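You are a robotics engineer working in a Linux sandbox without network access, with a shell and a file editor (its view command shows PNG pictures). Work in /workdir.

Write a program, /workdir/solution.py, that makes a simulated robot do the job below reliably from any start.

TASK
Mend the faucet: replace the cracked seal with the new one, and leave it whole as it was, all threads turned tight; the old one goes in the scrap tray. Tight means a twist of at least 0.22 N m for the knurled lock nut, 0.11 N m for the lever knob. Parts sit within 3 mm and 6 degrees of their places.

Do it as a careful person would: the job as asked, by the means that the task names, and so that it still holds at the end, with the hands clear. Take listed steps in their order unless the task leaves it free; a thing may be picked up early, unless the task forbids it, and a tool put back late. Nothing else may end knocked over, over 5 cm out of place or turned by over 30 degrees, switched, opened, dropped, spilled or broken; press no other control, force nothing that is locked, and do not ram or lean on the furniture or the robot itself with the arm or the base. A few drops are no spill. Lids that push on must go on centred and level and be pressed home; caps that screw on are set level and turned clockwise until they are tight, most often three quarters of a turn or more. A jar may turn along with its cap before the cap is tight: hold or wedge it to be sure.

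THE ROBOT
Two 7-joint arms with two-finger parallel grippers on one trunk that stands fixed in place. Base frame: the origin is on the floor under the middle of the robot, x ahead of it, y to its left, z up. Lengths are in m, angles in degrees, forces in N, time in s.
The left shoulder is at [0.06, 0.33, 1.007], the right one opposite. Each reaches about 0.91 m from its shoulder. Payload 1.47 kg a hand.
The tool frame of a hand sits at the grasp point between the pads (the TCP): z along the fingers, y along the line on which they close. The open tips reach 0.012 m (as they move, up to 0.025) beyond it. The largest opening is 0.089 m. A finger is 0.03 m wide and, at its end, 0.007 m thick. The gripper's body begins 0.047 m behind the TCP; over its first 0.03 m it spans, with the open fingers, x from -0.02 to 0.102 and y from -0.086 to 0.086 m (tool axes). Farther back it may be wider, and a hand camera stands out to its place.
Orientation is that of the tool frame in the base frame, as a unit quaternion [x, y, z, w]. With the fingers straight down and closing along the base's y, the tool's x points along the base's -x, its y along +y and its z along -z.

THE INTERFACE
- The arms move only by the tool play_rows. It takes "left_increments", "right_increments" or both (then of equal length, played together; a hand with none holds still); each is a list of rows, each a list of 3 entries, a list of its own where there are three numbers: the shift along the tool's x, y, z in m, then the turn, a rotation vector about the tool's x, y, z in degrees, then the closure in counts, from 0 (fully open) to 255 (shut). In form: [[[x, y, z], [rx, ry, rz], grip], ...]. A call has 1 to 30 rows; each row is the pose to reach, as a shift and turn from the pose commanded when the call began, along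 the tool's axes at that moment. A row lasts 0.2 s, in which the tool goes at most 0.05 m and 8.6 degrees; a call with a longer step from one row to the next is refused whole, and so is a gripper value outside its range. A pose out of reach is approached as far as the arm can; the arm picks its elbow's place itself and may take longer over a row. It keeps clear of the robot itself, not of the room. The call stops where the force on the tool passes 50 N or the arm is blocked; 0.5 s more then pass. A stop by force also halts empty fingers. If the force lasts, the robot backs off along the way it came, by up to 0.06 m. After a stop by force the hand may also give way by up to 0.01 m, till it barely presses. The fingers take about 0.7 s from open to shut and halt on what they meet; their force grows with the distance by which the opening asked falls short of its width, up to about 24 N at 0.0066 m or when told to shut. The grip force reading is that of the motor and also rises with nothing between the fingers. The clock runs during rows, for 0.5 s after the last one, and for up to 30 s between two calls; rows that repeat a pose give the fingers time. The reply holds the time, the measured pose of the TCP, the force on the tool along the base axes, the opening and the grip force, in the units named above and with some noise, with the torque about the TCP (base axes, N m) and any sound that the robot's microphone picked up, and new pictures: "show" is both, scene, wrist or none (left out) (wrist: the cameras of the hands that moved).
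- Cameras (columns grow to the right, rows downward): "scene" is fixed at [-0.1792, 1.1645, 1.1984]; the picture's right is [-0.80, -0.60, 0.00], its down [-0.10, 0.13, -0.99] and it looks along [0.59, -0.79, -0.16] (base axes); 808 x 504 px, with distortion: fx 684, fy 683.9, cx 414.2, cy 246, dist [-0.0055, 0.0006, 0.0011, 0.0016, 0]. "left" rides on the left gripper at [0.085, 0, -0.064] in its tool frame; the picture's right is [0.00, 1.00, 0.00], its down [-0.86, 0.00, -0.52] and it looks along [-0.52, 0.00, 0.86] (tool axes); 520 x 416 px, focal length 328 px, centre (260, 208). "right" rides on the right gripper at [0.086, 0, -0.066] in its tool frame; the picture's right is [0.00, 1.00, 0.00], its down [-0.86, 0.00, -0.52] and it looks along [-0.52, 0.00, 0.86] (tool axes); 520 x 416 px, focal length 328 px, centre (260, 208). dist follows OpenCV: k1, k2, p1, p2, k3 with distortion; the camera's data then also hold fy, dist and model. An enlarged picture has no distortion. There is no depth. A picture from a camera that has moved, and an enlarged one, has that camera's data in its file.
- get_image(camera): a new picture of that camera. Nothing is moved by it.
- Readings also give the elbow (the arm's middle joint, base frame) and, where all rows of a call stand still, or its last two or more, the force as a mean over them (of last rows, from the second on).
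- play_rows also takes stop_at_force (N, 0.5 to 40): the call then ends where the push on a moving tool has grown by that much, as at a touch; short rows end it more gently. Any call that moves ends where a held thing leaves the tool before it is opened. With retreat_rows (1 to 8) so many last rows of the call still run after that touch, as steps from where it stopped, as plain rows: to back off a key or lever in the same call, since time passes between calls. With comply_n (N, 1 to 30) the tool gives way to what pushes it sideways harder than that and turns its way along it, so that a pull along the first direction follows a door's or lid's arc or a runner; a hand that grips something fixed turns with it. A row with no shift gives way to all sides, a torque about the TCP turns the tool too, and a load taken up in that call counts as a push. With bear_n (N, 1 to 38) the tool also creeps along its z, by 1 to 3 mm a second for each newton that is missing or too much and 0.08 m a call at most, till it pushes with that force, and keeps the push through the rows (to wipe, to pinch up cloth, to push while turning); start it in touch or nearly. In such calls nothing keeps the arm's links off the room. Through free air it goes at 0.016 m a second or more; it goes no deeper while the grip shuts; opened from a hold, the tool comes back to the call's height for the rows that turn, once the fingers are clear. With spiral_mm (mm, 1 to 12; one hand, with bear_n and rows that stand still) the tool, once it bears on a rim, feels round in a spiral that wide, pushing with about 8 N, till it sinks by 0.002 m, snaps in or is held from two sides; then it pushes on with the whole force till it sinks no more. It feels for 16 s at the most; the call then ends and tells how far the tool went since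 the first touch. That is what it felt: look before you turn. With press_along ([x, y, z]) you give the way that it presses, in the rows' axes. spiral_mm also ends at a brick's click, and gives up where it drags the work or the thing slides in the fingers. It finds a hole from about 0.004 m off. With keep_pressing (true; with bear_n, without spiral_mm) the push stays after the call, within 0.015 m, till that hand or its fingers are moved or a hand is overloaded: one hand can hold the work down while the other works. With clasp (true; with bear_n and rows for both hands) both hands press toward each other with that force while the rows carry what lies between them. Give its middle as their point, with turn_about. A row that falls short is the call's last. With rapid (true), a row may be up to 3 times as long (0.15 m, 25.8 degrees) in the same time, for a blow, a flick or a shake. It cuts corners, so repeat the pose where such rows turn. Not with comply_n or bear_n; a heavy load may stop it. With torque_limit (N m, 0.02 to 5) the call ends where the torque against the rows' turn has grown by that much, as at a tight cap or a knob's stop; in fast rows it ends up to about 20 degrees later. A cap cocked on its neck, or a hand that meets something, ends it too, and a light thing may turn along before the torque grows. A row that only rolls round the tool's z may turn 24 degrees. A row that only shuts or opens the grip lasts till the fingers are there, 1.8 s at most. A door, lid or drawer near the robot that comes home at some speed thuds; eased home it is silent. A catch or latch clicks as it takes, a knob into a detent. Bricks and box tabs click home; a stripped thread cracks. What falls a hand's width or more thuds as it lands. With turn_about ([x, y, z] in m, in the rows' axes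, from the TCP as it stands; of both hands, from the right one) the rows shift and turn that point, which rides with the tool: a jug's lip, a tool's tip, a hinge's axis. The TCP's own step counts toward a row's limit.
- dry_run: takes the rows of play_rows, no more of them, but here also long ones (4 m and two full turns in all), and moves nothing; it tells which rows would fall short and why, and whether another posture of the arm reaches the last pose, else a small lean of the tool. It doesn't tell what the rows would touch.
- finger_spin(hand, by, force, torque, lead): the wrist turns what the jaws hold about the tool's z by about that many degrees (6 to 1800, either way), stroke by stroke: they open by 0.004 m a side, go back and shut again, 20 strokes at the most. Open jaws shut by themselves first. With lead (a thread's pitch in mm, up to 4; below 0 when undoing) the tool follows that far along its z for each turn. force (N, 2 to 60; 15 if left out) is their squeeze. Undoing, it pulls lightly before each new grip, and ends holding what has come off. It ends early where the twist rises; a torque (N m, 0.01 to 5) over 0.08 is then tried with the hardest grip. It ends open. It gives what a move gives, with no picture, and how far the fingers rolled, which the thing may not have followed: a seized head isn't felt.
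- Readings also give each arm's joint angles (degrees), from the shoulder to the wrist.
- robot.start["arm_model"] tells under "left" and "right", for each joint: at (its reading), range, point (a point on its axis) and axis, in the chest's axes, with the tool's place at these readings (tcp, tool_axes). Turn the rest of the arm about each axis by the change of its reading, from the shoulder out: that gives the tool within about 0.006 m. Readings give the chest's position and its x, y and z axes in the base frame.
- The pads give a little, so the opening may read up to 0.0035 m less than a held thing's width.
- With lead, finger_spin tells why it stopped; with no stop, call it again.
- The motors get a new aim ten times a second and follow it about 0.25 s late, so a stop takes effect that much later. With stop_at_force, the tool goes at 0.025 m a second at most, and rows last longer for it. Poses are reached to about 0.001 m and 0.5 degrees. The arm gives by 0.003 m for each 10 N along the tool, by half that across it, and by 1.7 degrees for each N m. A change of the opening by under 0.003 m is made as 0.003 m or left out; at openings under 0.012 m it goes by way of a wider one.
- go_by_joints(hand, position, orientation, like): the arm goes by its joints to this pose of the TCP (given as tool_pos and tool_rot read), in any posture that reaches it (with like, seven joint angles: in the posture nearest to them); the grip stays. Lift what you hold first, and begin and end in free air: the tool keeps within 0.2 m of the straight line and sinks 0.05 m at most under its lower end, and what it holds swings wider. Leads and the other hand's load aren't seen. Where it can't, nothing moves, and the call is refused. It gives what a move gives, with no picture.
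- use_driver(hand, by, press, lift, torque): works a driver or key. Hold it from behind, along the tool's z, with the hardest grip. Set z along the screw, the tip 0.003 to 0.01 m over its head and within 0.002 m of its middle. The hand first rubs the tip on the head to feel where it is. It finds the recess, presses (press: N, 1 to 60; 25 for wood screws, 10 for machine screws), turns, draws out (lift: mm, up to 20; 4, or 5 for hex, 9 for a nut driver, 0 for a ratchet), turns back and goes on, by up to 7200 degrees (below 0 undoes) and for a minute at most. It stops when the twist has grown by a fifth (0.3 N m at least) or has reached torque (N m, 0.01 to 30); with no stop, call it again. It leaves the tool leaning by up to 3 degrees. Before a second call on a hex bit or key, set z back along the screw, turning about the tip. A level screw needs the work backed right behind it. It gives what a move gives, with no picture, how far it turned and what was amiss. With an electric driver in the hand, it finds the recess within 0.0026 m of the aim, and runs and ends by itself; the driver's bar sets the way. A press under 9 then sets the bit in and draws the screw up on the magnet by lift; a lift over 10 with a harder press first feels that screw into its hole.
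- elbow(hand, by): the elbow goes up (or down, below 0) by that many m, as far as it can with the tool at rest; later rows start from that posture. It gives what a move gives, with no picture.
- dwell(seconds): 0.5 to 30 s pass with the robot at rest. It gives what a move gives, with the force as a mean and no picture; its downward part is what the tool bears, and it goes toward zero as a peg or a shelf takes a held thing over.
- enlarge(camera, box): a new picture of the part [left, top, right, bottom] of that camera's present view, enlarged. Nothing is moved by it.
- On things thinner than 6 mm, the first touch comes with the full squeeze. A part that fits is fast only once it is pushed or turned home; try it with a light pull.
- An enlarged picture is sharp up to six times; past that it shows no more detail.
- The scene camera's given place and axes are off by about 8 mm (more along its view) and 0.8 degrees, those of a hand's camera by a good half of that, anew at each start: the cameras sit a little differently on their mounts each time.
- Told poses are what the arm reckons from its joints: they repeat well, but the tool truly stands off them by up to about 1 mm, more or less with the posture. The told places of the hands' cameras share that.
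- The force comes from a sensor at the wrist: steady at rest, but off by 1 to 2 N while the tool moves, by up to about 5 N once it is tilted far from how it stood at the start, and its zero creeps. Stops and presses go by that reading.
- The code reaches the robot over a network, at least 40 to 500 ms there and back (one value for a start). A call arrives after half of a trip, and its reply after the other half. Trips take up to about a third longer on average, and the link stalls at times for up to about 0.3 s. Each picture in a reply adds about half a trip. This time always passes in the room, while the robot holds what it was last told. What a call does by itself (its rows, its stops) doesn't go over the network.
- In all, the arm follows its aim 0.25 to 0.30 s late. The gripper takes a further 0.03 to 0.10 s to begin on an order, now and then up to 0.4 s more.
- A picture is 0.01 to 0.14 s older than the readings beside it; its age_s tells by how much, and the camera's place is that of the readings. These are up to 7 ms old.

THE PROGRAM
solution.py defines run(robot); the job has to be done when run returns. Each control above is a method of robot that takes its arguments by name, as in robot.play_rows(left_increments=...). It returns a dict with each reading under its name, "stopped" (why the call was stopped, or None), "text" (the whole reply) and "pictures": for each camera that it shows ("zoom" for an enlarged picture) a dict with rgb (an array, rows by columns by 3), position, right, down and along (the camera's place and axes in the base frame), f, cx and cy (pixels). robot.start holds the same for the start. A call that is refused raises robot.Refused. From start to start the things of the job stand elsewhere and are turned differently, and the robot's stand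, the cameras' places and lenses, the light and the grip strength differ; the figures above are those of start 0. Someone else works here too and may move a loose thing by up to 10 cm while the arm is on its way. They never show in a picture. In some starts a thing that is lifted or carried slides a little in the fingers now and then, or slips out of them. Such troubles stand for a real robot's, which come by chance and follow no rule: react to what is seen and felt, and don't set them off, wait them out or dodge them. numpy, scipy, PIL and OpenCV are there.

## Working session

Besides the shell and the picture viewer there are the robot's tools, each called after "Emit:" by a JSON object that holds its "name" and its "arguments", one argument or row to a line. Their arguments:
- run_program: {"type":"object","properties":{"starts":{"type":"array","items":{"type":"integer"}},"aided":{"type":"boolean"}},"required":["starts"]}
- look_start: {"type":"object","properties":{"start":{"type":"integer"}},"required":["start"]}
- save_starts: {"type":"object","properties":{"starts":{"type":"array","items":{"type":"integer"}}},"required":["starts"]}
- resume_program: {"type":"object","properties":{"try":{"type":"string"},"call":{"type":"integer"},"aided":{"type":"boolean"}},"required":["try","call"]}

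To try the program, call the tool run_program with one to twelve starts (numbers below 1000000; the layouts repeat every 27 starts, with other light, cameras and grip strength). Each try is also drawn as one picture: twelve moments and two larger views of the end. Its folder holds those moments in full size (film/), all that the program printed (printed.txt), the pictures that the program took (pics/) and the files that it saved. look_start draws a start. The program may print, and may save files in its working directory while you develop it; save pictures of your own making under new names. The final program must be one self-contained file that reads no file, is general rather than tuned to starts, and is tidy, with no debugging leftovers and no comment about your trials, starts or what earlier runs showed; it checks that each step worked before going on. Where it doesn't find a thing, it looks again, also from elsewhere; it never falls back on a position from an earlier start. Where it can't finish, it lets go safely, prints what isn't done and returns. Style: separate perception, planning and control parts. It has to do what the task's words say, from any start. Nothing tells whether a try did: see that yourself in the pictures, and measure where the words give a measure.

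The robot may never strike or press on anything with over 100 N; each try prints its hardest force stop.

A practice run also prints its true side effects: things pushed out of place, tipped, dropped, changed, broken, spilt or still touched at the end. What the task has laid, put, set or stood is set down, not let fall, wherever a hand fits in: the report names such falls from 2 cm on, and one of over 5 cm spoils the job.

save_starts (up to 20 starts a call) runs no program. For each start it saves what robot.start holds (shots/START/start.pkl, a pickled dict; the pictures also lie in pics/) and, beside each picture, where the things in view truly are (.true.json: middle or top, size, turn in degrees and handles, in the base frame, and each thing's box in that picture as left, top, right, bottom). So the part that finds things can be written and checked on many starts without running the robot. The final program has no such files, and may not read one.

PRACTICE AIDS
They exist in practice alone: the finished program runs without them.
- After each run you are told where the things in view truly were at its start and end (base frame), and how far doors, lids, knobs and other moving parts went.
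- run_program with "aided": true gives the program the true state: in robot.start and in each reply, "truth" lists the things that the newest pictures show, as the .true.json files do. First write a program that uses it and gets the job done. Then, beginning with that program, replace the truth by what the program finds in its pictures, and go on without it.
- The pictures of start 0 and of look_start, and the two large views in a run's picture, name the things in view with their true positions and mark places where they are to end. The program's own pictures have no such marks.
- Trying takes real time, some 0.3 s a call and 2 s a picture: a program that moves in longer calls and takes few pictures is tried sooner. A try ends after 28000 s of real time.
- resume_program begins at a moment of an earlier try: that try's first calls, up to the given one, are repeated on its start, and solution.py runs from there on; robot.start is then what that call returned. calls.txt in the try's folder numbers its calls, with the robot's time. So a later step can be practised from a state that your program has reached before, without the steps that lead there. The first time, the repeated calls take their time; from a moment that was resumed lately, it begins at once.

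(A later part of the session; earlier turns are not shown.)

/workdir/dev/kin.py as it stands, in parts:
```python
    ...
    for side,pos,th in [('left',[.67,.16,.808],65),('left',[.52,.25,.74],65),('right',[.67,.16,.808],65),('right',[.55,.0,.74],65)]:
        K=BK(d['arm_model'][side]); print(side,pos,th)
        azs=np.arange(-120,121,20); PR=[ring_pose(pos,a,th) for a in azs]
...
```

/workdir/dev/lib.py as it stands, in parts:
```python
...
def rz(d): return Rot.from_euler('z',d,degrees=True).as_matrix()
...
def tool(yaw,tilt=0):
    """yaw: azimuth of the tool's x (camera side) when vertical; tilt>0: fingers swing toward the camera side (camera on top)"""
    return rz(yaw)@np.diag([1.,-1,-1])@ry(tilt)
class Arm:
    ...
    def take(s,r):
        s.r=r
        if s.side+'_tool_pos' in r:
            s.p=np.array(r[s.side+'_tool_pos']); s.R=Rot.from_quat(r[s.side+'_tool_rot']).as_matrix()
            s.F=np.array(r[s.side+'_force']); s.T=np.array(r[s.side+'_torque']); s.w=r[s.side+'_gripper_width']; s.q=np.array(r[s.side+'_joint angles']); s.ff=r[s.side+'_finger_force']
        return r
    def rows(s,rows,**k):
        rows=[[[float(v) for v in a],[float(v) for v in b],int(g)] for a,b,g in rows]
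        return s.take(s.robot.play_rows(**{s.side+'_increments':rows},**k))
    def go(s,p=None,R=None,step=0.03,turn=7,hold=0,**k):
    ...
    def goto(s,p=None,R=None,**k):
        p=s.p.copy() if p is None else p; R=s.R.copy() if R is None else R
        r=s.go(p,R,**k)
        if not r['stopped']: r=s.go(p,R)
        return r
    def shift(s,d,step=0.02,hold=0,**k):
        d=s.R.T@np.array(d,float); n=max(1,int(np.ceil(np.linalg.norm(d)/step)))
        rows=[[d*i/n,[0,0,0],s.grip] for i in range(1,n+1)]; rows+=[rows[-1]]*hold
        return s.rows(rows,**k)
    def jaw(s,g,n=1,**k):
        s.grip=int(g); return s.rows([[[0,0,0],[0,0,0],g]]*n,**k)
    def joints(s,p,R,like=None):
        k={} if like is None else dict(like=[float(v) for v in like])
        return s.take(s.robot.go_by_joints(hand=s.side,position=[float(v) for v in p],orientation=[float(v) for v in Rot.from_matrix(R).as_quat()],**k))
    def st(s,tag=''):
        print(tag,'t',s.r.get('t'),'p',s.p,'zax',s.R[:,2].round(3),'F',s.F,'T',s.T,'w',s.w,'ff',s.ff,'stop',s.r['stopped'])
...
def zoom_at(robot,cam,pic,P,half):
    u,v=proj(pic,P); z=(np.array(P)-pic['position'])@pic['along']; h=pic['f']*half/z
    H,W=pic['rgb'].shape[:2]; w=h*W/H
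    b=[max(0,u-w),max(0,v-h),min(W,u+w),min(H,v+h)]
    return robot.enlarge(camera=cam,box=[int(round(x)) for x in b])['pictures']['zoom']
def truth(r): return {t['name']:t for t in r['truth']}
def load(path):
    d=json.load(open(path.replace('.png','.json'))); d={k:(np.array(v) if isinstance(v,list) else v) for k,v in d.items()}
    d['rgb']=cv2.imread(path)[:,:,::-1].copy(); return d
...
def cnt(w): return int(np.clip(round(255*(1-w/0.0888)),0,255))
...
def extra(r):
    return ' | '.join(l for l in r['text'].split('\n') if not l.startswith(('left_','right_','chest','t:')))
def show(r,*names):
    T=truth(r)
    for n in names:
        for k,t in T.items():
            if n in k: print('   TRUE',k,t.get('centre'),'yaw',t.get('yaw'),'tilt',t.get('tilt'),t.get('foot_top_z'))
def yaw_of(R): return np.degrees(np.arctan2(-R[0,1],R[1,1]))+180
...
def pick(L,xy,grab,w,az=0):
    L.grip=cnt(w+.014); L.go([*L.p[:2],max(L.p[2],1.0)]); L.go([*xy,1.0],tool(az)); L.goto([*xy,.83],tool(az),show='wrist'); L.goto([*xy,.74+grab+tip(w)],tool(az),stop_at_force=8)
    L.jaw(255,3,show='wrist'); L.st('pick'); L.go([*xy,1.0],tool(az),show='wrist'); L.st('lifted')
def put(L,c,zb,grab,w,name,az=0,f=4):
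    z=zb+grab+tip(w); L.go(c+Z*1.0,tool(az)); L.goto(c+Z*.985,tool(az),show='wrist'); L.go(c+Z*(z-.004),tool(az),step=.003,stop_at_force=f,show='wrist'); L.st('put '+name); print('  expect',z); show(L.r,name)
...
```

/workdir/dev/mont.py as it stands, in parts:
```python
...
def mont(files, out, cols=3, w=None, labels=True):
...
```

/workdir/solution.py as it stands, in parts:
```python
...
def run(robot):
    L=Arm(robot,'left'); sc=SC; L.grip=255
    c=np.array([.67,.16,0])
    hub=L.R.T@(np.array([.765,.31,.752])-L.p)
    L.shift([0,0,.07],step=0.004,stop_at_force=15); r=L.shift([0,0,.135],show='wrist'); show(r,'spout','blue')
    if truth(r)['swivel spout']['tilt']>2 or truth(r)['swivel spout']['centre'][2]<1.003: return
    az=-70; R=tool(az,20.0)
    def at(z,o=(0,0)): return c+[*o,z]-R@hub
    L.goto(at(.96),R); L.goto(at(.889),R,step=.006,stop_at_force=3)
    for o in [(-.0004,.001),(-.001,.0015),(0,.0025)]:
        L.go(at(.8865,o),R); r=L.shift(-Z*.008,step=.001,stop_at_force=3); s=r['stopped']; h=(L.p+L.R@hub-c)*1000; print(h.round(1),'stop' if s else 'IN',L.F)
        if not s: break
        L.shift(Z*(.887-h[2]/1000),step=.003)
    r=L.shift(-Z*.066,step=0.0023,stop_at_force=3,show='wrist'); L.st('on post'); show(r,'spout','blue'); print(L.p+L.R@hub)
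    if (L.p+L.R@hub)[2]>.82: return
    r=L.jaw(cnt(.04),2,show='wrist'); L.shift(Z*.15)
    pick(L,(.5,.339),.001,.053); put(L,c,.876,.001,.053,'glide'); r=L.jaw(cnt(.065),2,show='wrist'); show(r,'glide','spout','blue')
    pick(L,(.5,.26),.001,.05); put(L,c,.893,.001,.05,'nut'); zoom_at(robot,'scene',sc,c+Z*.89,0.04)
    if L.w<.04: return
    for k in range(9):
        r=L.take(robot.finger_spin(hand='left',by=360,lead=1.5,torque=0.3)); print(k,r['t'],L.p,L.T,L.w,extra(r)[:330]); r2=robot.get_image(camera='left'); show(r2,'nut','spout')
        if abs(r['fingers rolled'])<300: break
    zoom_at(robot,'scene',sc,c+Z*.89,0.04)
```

```bash
cd /workdir; cut -c1-170 runs/$(ls runs | tail -1)/printed.txt | head -24
```

```text
   TRUE swivel spout [0.74, 0.391, 1.007] yaw -73.0 tilt 1 [0.955, 1.059]
   TRUE blue top seal [0.765, 0.311, 1.012] yaw -109.0 tilt 1 [1.007, 1.017]
[ -0.3   1.1 878.6] IN [ 0.1  0.  -2.4]
on post t 692.1 p [0.6433 0.2321 0.8724] zax [ 0.116 -0.322 -0.94 ] F [ 0.5  0.7 -2.2] T [ 0.04 -0.02  0.04] w 0.0204 ff 27.6 stop stopped in row 29 (left hand): the forc
   TRUE swivel spout [0.641, 0.239, 0.866] yaw -70.0 tilt 1 [0.813, 0.92]
   TRUE blue top seal [0.67, 0.16, 0.872] yaw -106.0 tilt 1 [0.867, 0.877]
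[0.6697 0.1615 0.815 ]
pick t 711.6 p [0.5005 0.3389 0.7638] zax [ 0.002 -0.002 -1.   ] F [0.2 0.4 0.5] T [-0.05  0.02  0.  ] w 0.0532 ff 28.1 stop None
lifted t 714.4 p [0.4999 0.339  0.9994] zax [ 0.    -0.002 -1.   ] F [0.  0.1 0.2] T [-0.02 -0.01 -0.01] w 0.0528 ff 27.4 stop None
put glide t 727.0 p [0.6702 0.1602 0.8953] zax [ 0.  0. -1.] F [0.9 1.  0.1] T [-0.09 -0.03 -0.01] w 0.0528 ff 26.7 stop None
  expect 0.8990679648422388
   TRUE glide ring [0.669, 0.16, 0.884] yaw -90.0 tilt 0 [0.879, 0.888]
   TRUE glide ring [0.67, 0.16, 0.881] yaw -90.0 tilt 2 [0.876, 0.887]
   TRUE swivel spout [0.648, 0.241, 0.866] yaw -75.0 tilt 2 [0.812, 0.92]
   TRUE blue top seal [0.67, 0.16, 0.872] yaw -111.0 tilt 2 [0.867, 0.878]
pick t 746.1 p [0.5009 0.2599 0.7645] zax [ 0.004  0.006 -1.   ] F [0.2 0.1 0.2] T [-0.05 -0.01  0.  ] w 0.0504 ff 27.4 stop None
lifted t 748.9 p [0.4991 0.2615 0.999 ] zax [-0.002 -0.008 -1.   ] F [ 0.1  0.2 -1.6] T [-0.03 -0.01  0.  ] w 0.0504 ff 28.1 stop None
put nut t 760.1 p [0.6705 0.1601 0.9183] zax [ 0.  0. -1.] F [0.  0.8 0.4] T [-0.09 -0.01  0.01] w 0.0504 ff 27.6 stop stopped in row 25 (left hand): the force on the too
  expect 0.916550778659381
   TRUE knurled lock nut [0.67, 0.16, 0.9] yaw 1.0 tilt 0 [0.894, 0.907]
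0 780.8 [0.6701 0.1601 0.9169] [-0.07  0.03 -0.01] 0.0748 fingers rolled: 360.0 | strokes: 3
   TRUE knurled lock nut [0.67, 0.16, 0.899] yaw 0.0 tilt 0 [0.892, 0.905]
   TRUE swivel spout [0.648, 0.241, 0.866] yaw -75.0 tilt 2 [0.812, 0.92]
1 810.1 [0.6701 0.1601 0.9154] [-0.06  0.01  0.  ] 0.0748 fingers rolled: 360.0 | strokes: 3
```

```bash
cd /workdir
python3 - <<'E'
s=open('solution.py').read()
s=s[:s.index("    for k in range(9):")]
s+='''    r=L.take(robot.finger_spin(hand='left',by=1800,lead=1.5,torque=0.3)); print(r['t'],L.p,extra(r)[:330])
    r=L.take(robot.finger_spin(hand='left',by=720,lead=1.5,torque=0.3)); print(r['t'],L.p,extra(r)[:330]); show(robot.get_image(camera='left'),'nut','spout')
    def curve(name,n,step,lim):
        L.take(robot.dwell(seconds=1)); t0=L.T[2]; y0=yaw_of(L.R); L.jaw(255,3); out=[]
        for k in range(n):
            r=L.rows([[[0,0,0],[0,0,step*i/2],255] for i in (1,2,2)]); a=L.T[2]-t0; L.take(robot.dwell(seconds=.5)); out.append((round(y0-yaw_of(L.R),1),round(a,2),round(L.T[2]-t0,2)))
            if 'heard' in r['text']: print(extra(r))
            if min(a,L.T[2]-t0)>lim: break
        print(name,[tuple(float(v) for v in o) for o in out]); show(robot.get_image(camera='left'),name)
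    curve('nut',14,1.5,.5); L.jaw(cnt(.07),2); L.shift(Z*.1)
    az=truth(robot.get_image(camera='left'))['swivel spout']['yaw']; L.grip=cnt(.036); d=.11
    def sp(a): return c+rz(a)@[-d,0,0]+Z*(.8405+d*.404)
    L.go(sp(az)+Z*.12,tool(az,22)); L.goto(sp(az),tool(az,22),stop_at_force=6); L.jaw(255,3); L.st('on tube')
    for k in range(3):
        a=az+(-70-az)*(k+1)/3; L.go(sp(a),tool(a,22),step=.001,stop_at_force=10); L.st('swivel'); show(robot.get_image(camera='left'),'spout')
    L.jaw(cnt(.04),2); L.shift(Z*.12); show(robot.get_image(camera='left'),'spout','nut')
    pick(L,(.501,.179),.001,.048); put(L,c,.898,.001,.048,'dome'); L.jaw(cnt(.06),2)
    pick(L,(.5,.0285),.003,.039,-90); put(L,c,.912,.003,.039,'faucet lever',-90); L.jaw(cnt(.05),2)
    pick(L,(.5,.1),.003,.027); put(L,c,.936,.003,.027,'knob')
    r=L.take(robot.finger_spin(hand='left',by=1800,lead=1,torque=0.15)); print(r['t'],L.p,extra(r)[:330]); show(robot.get_image(camera='left'),'knob')
    r=L.take(robot.finger_spin(hand='left',by=720,lead=1,torque=0.15)); print(r['t'],L.p,extra(r)[:330]); show(robot.get_image(camera='left'),'knob','faucet lever')
    curve('knob',30,1.5,.7); L.jaw(cnt(.05),2); L.shift(Z*.1,show='both')
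'''
open('solution.py','w').write(s)
E
```

```text
(no output)
```

Emit:
{"name": "resume_program", "arguments": {
  "try": "019_start6",
  "call": 320,
  "aided": true
}}

```text
start 6: the program ran to its end; ended at 696 s after 15 calls; force stops 0; side effects: fc spout is still touched; picture: runs/034_start6/film.png
truly, at the start (base frame, m): new seal middle [0.603, 0.048, 0.744], turned -57.0 degrees; swivel spout middle [0.641, 0.238, 0.868], turned -70.0 degrees; blue top seal middle [0.67, 0.16, 0.871], turned -90.0 degrees; glide ring middle [0.67, 0.16, 0.88], turned -90.0 degrees; dome cover middle [0.67, 0.16, 0.905], turned -90.0 degrees; faucet lever middle [0.67, 0.129, 0.923], turned -90.0 degrees; knurled lock nut middle [0.67, 0.16, 0.891], turned -90.0 degrees; lever knob middle [0.67, 0.16, 0.943], turned -90.0 degrees; cracked seal middle [0.67, 0.16, 0.812], turned -90.0 degrees; scrap tray top [0.612, -0.07, 0.743], turned -13.0 degrees
truly, at the end (base frame, m): new seal middle [0.671, 0.16, 0.812], turned -101.0 degrees; swivel spout middle [0.641, 0.241, 0.933], turned -70.0 degrees; blue top seal middle [0.669, 0.165, 0.955], turned -107.0 degrees; glide ring middle [0.5, 0.339, 0.744], turned -89.0 degrees; dome cover middle [0.501, 0.179, 0.747], turned -90.0 degrees; faucet lever middle [0.5, -0.003, 0.751], turned -90.0 degrees; knurled lock nut middle [0.5, 0.26, 0.746], turned 1.0 degrees; lever knob middle [0.5, 0.1, 0.75], turned -177.0 degrees; cracked seal middle [0.604, -0.071, 0.748], turned -138.0 degrees; scrap tray top [0.612, -0.07, 0.743], turned -13.0 degrees; scrap tray middle [0.612, -0.07, 0.754], turned -13.0 degrees; faucet leaflet middle [0.922, -0.03, 0.873], turned -93.0 degrees
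   TRUE swivel spout [0.74, 0.391, 1.007] yaw -73.0 tilt 1 [0.955, 1.059]
   TRUE blue top seal [0.765, 0.311, 1.012] yaw -109.0 tilt 1 [1.007, 1.016]
[ -0.3   0.8 890.3] stop [ 0.1 -0.2 -2.3]
[ -0.1   3.4 886.9] stop [ 0.   2.5 -2.1]
[ -0.8   3.  886.9] stop [-0.6  2.6 -1.5]
on post t 695.1 p [0.6431 0.2337 0.9445] zax [ 0.112 -0.321 -0.94 ] F [-0.5  2.4 -1.8] T [0.12 0.02 0.03] w 0.0204 ff 28.0 stop stopped in row 3 (left hand): the force on the tool changed by as much as was asked; the commanded pose now lies on the row's line, as far along as the tool got
   TRUE swivel spout [0.641, 0.241, 0.933] yaw -70.0 tilt 13 [0.859, 1.007]
   TRUE blue top seal [0.669, 0.165, 0.955] yaw -107.0 tilt 13 [0.943, 0.967]
[0.6692 0.1631 0.8869]
```

```bash
cd /workdir; grep -v -E "^(pick|lifted)" runs/$(ls runs | tail -1)/printed.txt | cut -c1-260 | sed 's/stop stopped in row.*/STOP/' | sed -n '3,4p;14,45p'
```

```text
[ -0.3   0.8 890.3] stop [ 0.1 -0.2 -2.3]
[ -0.1   3.4 886.9] stop [ 0.   2.5 -2.1]
```

```bash
cd /workdir; tail -5 runs/033_start6/calls.txt; python3 - <<'E'
s=open('solution.py').read()
a=s.index("    hub=L.R.T"); b=s.index("    def curve")
s=s[:a]+"    r=robot.get_image(camera='left'); show(r,'nut','spout')\n    if abs(truth(r)['knurled lock nut']['centre'][2]-.892)>.003: return\n    L.grip=cnt(.06)\n"+s[b:]
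open('solution.py','w').write(s)
E
```

```text
368 935.6 s finger_spin
369 936.1 s get_image
370 948.6 s finger_spin
371 949.0 s get_image
372 949.7 s enlarge
```

Emit:
{"name": "resume_program", "arguments": {
  "try": "033_start6",
  "call": 370,
  "aided": true
}}

```text
start 6: the program ran to its end; ended at 1294 s after 135 calls; force stops 0; side effects: none; picture: runs/035_start6/film.png
truly, at the start (base frame, m): new seal middle [0.603, 0.048, 0.744], turned -57.0 degrees; swivel spout middle [0.641, 0.238, 0.868], turned -70.0 degrees; blue top seal middle [0.67, 0.16, 0.871], turned -90.0 degrees; glide ring middle [0.67, 0.16, 0.88], turned -90.0 degrees; dome cover middle [0.67, 0.16, 0.905], turned -90.0 degrees; faucet lever middle [0.67, 0.129, 0.923], turned -90.0 degrees; knurled lock nut middle [0.67, 0.16, 0.891], turned -90.0 degrees; lever knob middle [0.67, 0.16, 0.943], turned -90.0 degrees; cracked seal middle [0.67, 0.16, 0.812], turned -90.0 degrees; scrap tray top [0.612, -0.07, 0.743], turned -13.0 degrees
truly, at the end (base frame, m): new seal middle [0.67, 0.161, 0.812], turned -104.0 degrees; swivel spout middle [0.65, 0.241, 0.868], turned -77.0 degrees; blue top seal middle [0.67, 0.159, 0.871], turned -113.0 degrees; glide ring middle [0.67, 0.159, 0.88], turned -94.0 degrees; dome cover middle [0.67, 0.16, 0.905], turned -90.0 degrees; faucet lever middle [0.67, 0.129, 0.923], turned -90.0 degrees; knurled lock nut middle [0.67, 0.16, 0.891], turned 0.0 degrees; lever knob middle [0.67, 0.16, 0.944], turned 148.0 degrees; cracked seal middle [0.604, -0.071, 0.748], turned -138.0 degrees; scrap tray top [0.612, -0.07, 0.743], turned -13.0 degrees; scrap tray middle [0.612, -0.07, 0.754], turned -13.0 degrees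; faucet leaflet middle [0.922, -0.03, 0.873], turned -93.0 degrees
 on the row's line, as far along as the tool got
  expect 0.9218465767468457
   TRUE dome cover [0.67, 0.16, 0.905] yaw -90.0 tilt 0 [0.898, 0.912]
pick t 1040.3 p [0.5008 0.0288 0.7677] zax [ 0.007 -0.004 -1.   ] F [-0.3  0.8  0.3] T [-0.14 -0.06 -0.02] w 0.0384 ff 28.2 stop None
lifted t 1043.1 p [0.5006 0.0287 0.9999] zax [-0.006  0.003 -1.   ] F [-0.4  0.8 -1.4] T [-0.12 -0.08 -0.02] w 0.0384 ff 28.0 stop None
put faucet lever t 1052.9 p [0.6702 0.1599 0.9397] zax [ 0.001  0.001 -1.   ] F [-0.5  0.8  0.1] T [-0.12 -0.03 -0.01] w 0.0384 ff 27.8 stop stopped in row 17 (left hand): the force on the tool changed by as much as was asked; the commanded pose now lies on the row's line, as far along as the tool got
  expect 0.9389288799216734
   TRUE faucet lever [0.67, 0.129, 0.923] yaw -90.0 tilt 0 [0.912, 0.935]
pick t 1070.0 p [0.5005 0.0994 0.7675] zax [ 0.     0.006 -1.   ] F [-0.6  0.7 -0.1] T [-0.11 -0.12 -0.01] w 0.0267 ff 27.6 stop None
lifted t 1072.8 p [0.4998 0.1018 0.9992] zax [-0.004 -0.002 -1.   ] F [ 0.2  0.4 -0.7] T [-0.09  0.02 -0.01] w 0.0267 ff 28.3 stop None
put knob t 1080.6 p [0.6698 0.1603 0.9667] zax [-0.004  0.    -1.   ] F [ 0.6  0.4 -1.8] T [-0.08 -0.02  0.  ] w 0.0267 ff 27.9 stop stopped in row 8 (left hand): the force on the tool changed by as much as was asked; the commanded pose now lies on the row's line, as far along as the tool got
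  expect 0.9637672987840123
   TRUE lever knob [0.67, 0.16, 0.949] yaw -177.0 tilt 0 [0.938, 0.959]
1144.0 [0.6702 0.1599 0.9653] fingers rolled: 1090.0 | strokes: 7
   TRUE lever knob [0.67, 0.16, 0.946] yaw 173.0 tilt 0 [0.935, 0.956]
1193.8 [0.6702 0.1601 0.9642] fingers rolled: 720.0 | strokes: 5
   TRUE lever knob [0.67, 0.16, 0.944] yaw 173.0 tilt 0 [0.933, 0.954]
   TRUE faucet lever [0.67, 0.129, 0.923] yaw -90.0 tilt 0 [0.912, 0.934]
knob [(1.3, 0.01, 0.0), (2.9, 0.0, 0.0), (4.5, 0.01, 0.01), (5.9, 0.01, 0.0), (7.5, 0.01, 0.0), (9.0, 0.01, 0.0), (10.8, 0.01, 0.0), (11.7, 0.01, 0.02), (13.6, 0.0, 0.0), (14.7, 0.0, -0.01), (16.5, 0.01, 0.0), (17.8, -0.01, -0.02), (19.5, 0.02, -0.01), (21.1, 0.0, 0.0), (22.3, 0.01, 0.0), (24.1, 0.01, 0.0), (25.4, 0.0, -0.01), (27.0, 0.02, 0.01), (28.6, 0.0, -0.01), (30.2, 0.01, 0.0), (30.8, -0.01, 0.0), (30.9, -0.01, 0.0), (31.4, 0.02, 0.01), (31.4, 0.01, 0.0), (31.5, 0.0, 0.0), (32.2, -0.02, -0.02), (32.0, -0.01, -0.02), (32.1, -0.02, -0.02), (32.2, -0.01, -0.02), (32.4, -0.01, -0.01)]
   TRUE lever knob [0.67, 0.16, 0.944] yaw 148.0 tilt 0 [0.933, 0.954]
```

```bash
cd /workdir; grep -v -E "^(pick|lifted)" runs/$(ls runs | tail -1)/printed.txt | cut -c1-300 | sed 's/stop stopped in row.*/STOP/' | head -24
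```

```text
   TRUE knurled lock nut [0.67, 0.16, 0.891] yaw 0.0 tilt 0 [0.885, 0.898]
   TRUE swivel spout [0.65, 0.241, 0.868] yaw -77.0 tilt 0 [0.817, 0.919]
nut [(1.2, 0.53, 0.37), (2.3, 0.47, 0.44), (3.5, 0.62, 0.47), (5.2, 0.68, 0.56)]
   TRUE knurled lock nut [0.67, 0.16, 0.891] yaw 0.0 tilt 0 [0.885, 0.898]
on tube t 981.8 p [0.6436 0.2674 0.885 ] zax [ 0.082 -0.366 -0.927] F [-5.   0.5  1.5] T [-0.04 -0.12  0.15] w 0.02 ff 28.2 stop None
swivel t 983.4 p [0.6434 0.2673 0.885 ] zax [ 0.086 -0.364 -0.927] F [3.3 2.1 0.3] T [ 0.08  0.21 -0.68] w 0.02 ff 28.5 stop None
   TRUE swivel spout [0.65, 0.241, 0.868] yaw -77.0 tilt 0 [0.817, 0.919]
swivel t 986.0 p [0.6433 0.2672 0.885 ] zax [ 0.083 -0.364 -0.927] F [1.2 1.6 0.6] T [-0.14  0.2  -0.43] w 0.0204 ff 27.5 STOP
   TRUE swivel spout [0.65, 0.241, 0.868] yaw -77.0 tilt 0 [0.817, 0.919]
swivel t 988.6 p [0.6433 0.2671 0.885 ] zax [ 0.078 -0.365 -0.928] F [1.9 1.4 0.7] T [-0.19  0.12 -0.31] w 0.02 ff 27.9 STOP
   TRUE swivel spout [0.65, 0.241, 0.868] yaw -77.0 tilt 0 [0.817, 0.919]
   TRUE swivel spout [0.65, 0.241, 0.868] yaw -77.0 tilt 0 [0.817, 0.919]
   TRUE knurled lock nut [0.67, 0.16, 0.891] yaw 0.0 tilt 0 [0.885, 0.898]
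put dome t 1022.7 p [0.6707 0.1607 0.9217] zax [-0.    -0.002 -1.   ] F [-0.1  0.6  0.3] T [-0.12 -0.09 -0.01] w 0.0484 ff 27.7 STOP
  expect 0.9218465767468457
   TRUE dome cover [0.67, 0.16, 0.905] yaw -90.0 tilt 0 [0.898, 0.912]
put faucet lever t 1052.9 p [0.6702 0.1599 0.9397] zax [ 0.001  0.001 -1.   ] F [-0.5  0.8  0.1] T [-0.12 -0.03 -0.01] w 0.0384 ff 27.8 STOP
  expect 0.9389288799216734
   TRUE faucet lever [0.67, 0.129, 0.923] yaw -90.0 tilt 0 [0.912, 0.935]
put knob t 1080.6 p [0.6698 0.1603 0.9667] zax [-0.004  0.    -1.   ] F [ 0.6  0.4 -1.8] T [-0.08 -0.02  0.  ] w 0.0267 ff 27.9 STOP
  expect 0.9637672987840123
   TRUE lever knob [0.67, 0.16, 0.949] yaw -177.0 tilt 0 [0.938, 0.959]
1144.0 [0.6702 0.1599 0.9653] fingers rolled: 1090.0 | strokes: 7
   TRUE lever knob [0.67, 0.16, 0.946] yaw 173.0 tilt 0 [0.935, 0.956]
```

```bash
cd /workdir
python3 - <<'E'
import sys; sys.path.insert(0,'dev')
from lib import *; from mont import mont
ims=[]
for s in range(14):
    d=pickle.load(open(f'shots/{s}/start.pkl','rb')); p=d['pictures']
    print(s,d['left_tool_pos'],d['right_tool_pos'],d['left_joint angles'],[round(p[k]['f']) for k in ('left','right')],[k for k in p['left'] if k not in('rgb','position','right','down','along','f','cx','cy')],p['left']['rgb'].shape)
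    im=p['left']['rgb'][:,:,::-1].copy(); cv2.putText(im,str(s),(5,25),0,.8,(0,255,255),2); ims.append(im)
mont(ims[:12],'dev/m.png',4,400)
print({k:v for k,v in d['arm_model']['left'].items()}, d['arm_model']['right']['range'],d['arm_model']['right']['point'])
E
```

```text
0 [0.3376, 0.3166, 1.1742] [0.3193, -0.0254, 1.2339] [56.5, -42.7, -28.3, 111.6, -19.6, 106.5, -150.8] [328, 328] ['age_s'] (416, 520, 3)
1 [0.3497, 0.1757, 1.2001] [0.3693, -0.1281, 1.2245] [74.3, -28.4, -29.6, 99.9, -14.0, 104.9, -135.9] [328, 328] ['age_s'] (416, 520, 3)
2 [0.3187, 0.2276, 1.1726] [0.3815, -0.0908, 1.1829] [75.4, -42.8, -28.4, 111.9, -19.7, 106.3, -131.9] [328, 328] ['age_s'] (416, 520, 3)
3 [0.3392, 0.1969, 1.192] [0.3543, -0.1666, 1.1619] [69.6, -32.1, -26.6, 104.3, -14.3, 104.6, -137.0] [328, 328] ['age_s'] (416, 520, 3)
4 [0.3457, 0.1843, 1.2365] [0.3874, -0.0583, 1.233] [60.0, -23.1, -21.4, 91.7, -8.7, 109.8, -142.8] [328, 328] ['age_s'] (416, 520, 3)
5 [0.3566, 0.1621, 1.187] [0.3681, -0.1338, 1.1445] [62.9, -24.4, -23.1, 101.5, -9.5, 100.9, -140.1] [328, 328] ['age_s'] (416, 520, 3)
6 [0.3888, 0.2516, 1.1338] [0.3793, -0.0957, 1.184] [83.2, -42.3, -42.4, 112.0, -27.5, 100.7, -136.3] [328, 328] ['age_s'] (416, 520, 3)
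7 [0.353, 0.1688, 1.1755] [0.355, -0.1647, 1.2357] [46.0, -24.3, -12.0, 105.3, -4.9, 98.5, -145.5] [328, 328] ['age_s'] (416, 520, 3)
8 [0.3255, 0.2176, 1.2156] [0.3697, -0.129, 1.185] [66.1, -33.3, -24.1, 101.2, -13.8, 109.3, -139.0] [328, 328] ['age_s'] (416, 520, 3)
9 [0.3117, 0.236, 1.2115] [0.3854, -0.0693, 1.1397] [55.4, -35.5, -18.6, 104.7, -11.3, 108.9, -143.9] [328, 328] ['age_s'] (416, 520, 3)
10 [0.3367, 0.1991, 1.1577] [0.3758, -0.11, 1.1788] [69.2, -35.8, -27.0, 112.5, -15.3, 99.9, -135.8] [328, 328] ['age_s'] (416, 520, 3)
11 [0.3564, 0.2953, 1.1977] [0.3151, -0.0592, 1.2326] [84.1, -46.6, -37.0, 102.3, -28.5, 114.9, -136.1] [328, 328] ['age_s'] (416, 520, 3)
12 [0.3385, 0.1971, 1.1455] [0.3633, -0.1465, 1.2309] [69.4, -36.2, -27.3, 114.7, -16.0, 98.0, -135.5] [328, 328] ['age_s'] (416, 520, 3)
13 [0.3642, 0.2852, 1.1501] [0.3169, -0.0415, 1.2345] [68.0, -42.0, -34.4, 113.2, -22.8, 102.3, -144.1] [328, 328] ['age_s'] (416, 520, 3)
{'at': [68.02, -41.98, -34.42, 113.21, -22.75, 102.31, -144.13], 'range': [[-175.0, 175.0], [-116.0, 118.0], [-175.0, 175.0], [-3.0, 181.0], [-175.0, 175.0], [-95.0, 178.0], [-175.0, 175.0]], 'point': [[0.06, 0.33, 0.0], [0.06, 0.33, 0.0], [-0.0134, 0.5117, 0.2178], [0.0262, 0.493, 0.2468], [0.3024, 0.3302, 0.3899], [0.3024, 0.3302, 0.3899], [0.3641, 0.2855, 0.293]], 'axis': [[0.0, 0.0, -1.0], [0.9273, 0.3743, 0.0], [0.2504, -0.6203, -0.7433], [0.6076, 0.6984, -0.3781], [-0.7914, 0.5726, -0.2141], [0.5863, 0.8101, -0.0004], [-0.0006, 0.0009, 1.0]], 'slides': [False, False, False, False, False, False, False], 'tcp': [0.3642, 0.2854, 0.1432], 'tool_axes': [[-1.0, 0.0004, -0.0006], [0.0004, 1.0, -0.0009], [0.0006, -0.0009, -1.0]]} [[-175.0, 175.0], [-116.0, 118.0], [-175.0, 175.0], [-3.0, 181.0], [-175.0, 175.0], [-95.0, 178.0], [-175.0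, 175.0]] [[0.06, -0.33, 0.0], [0.06, -0.33, 0.0], [0.0253, -0.3598, 0.2894], [0.0606, -0.3218, 0.2976], [0.2653, -0.0977, 0.4742], [0.2653, -0.0977, 0.4742], [0.3169, -0.0416, 0.3773]]
```

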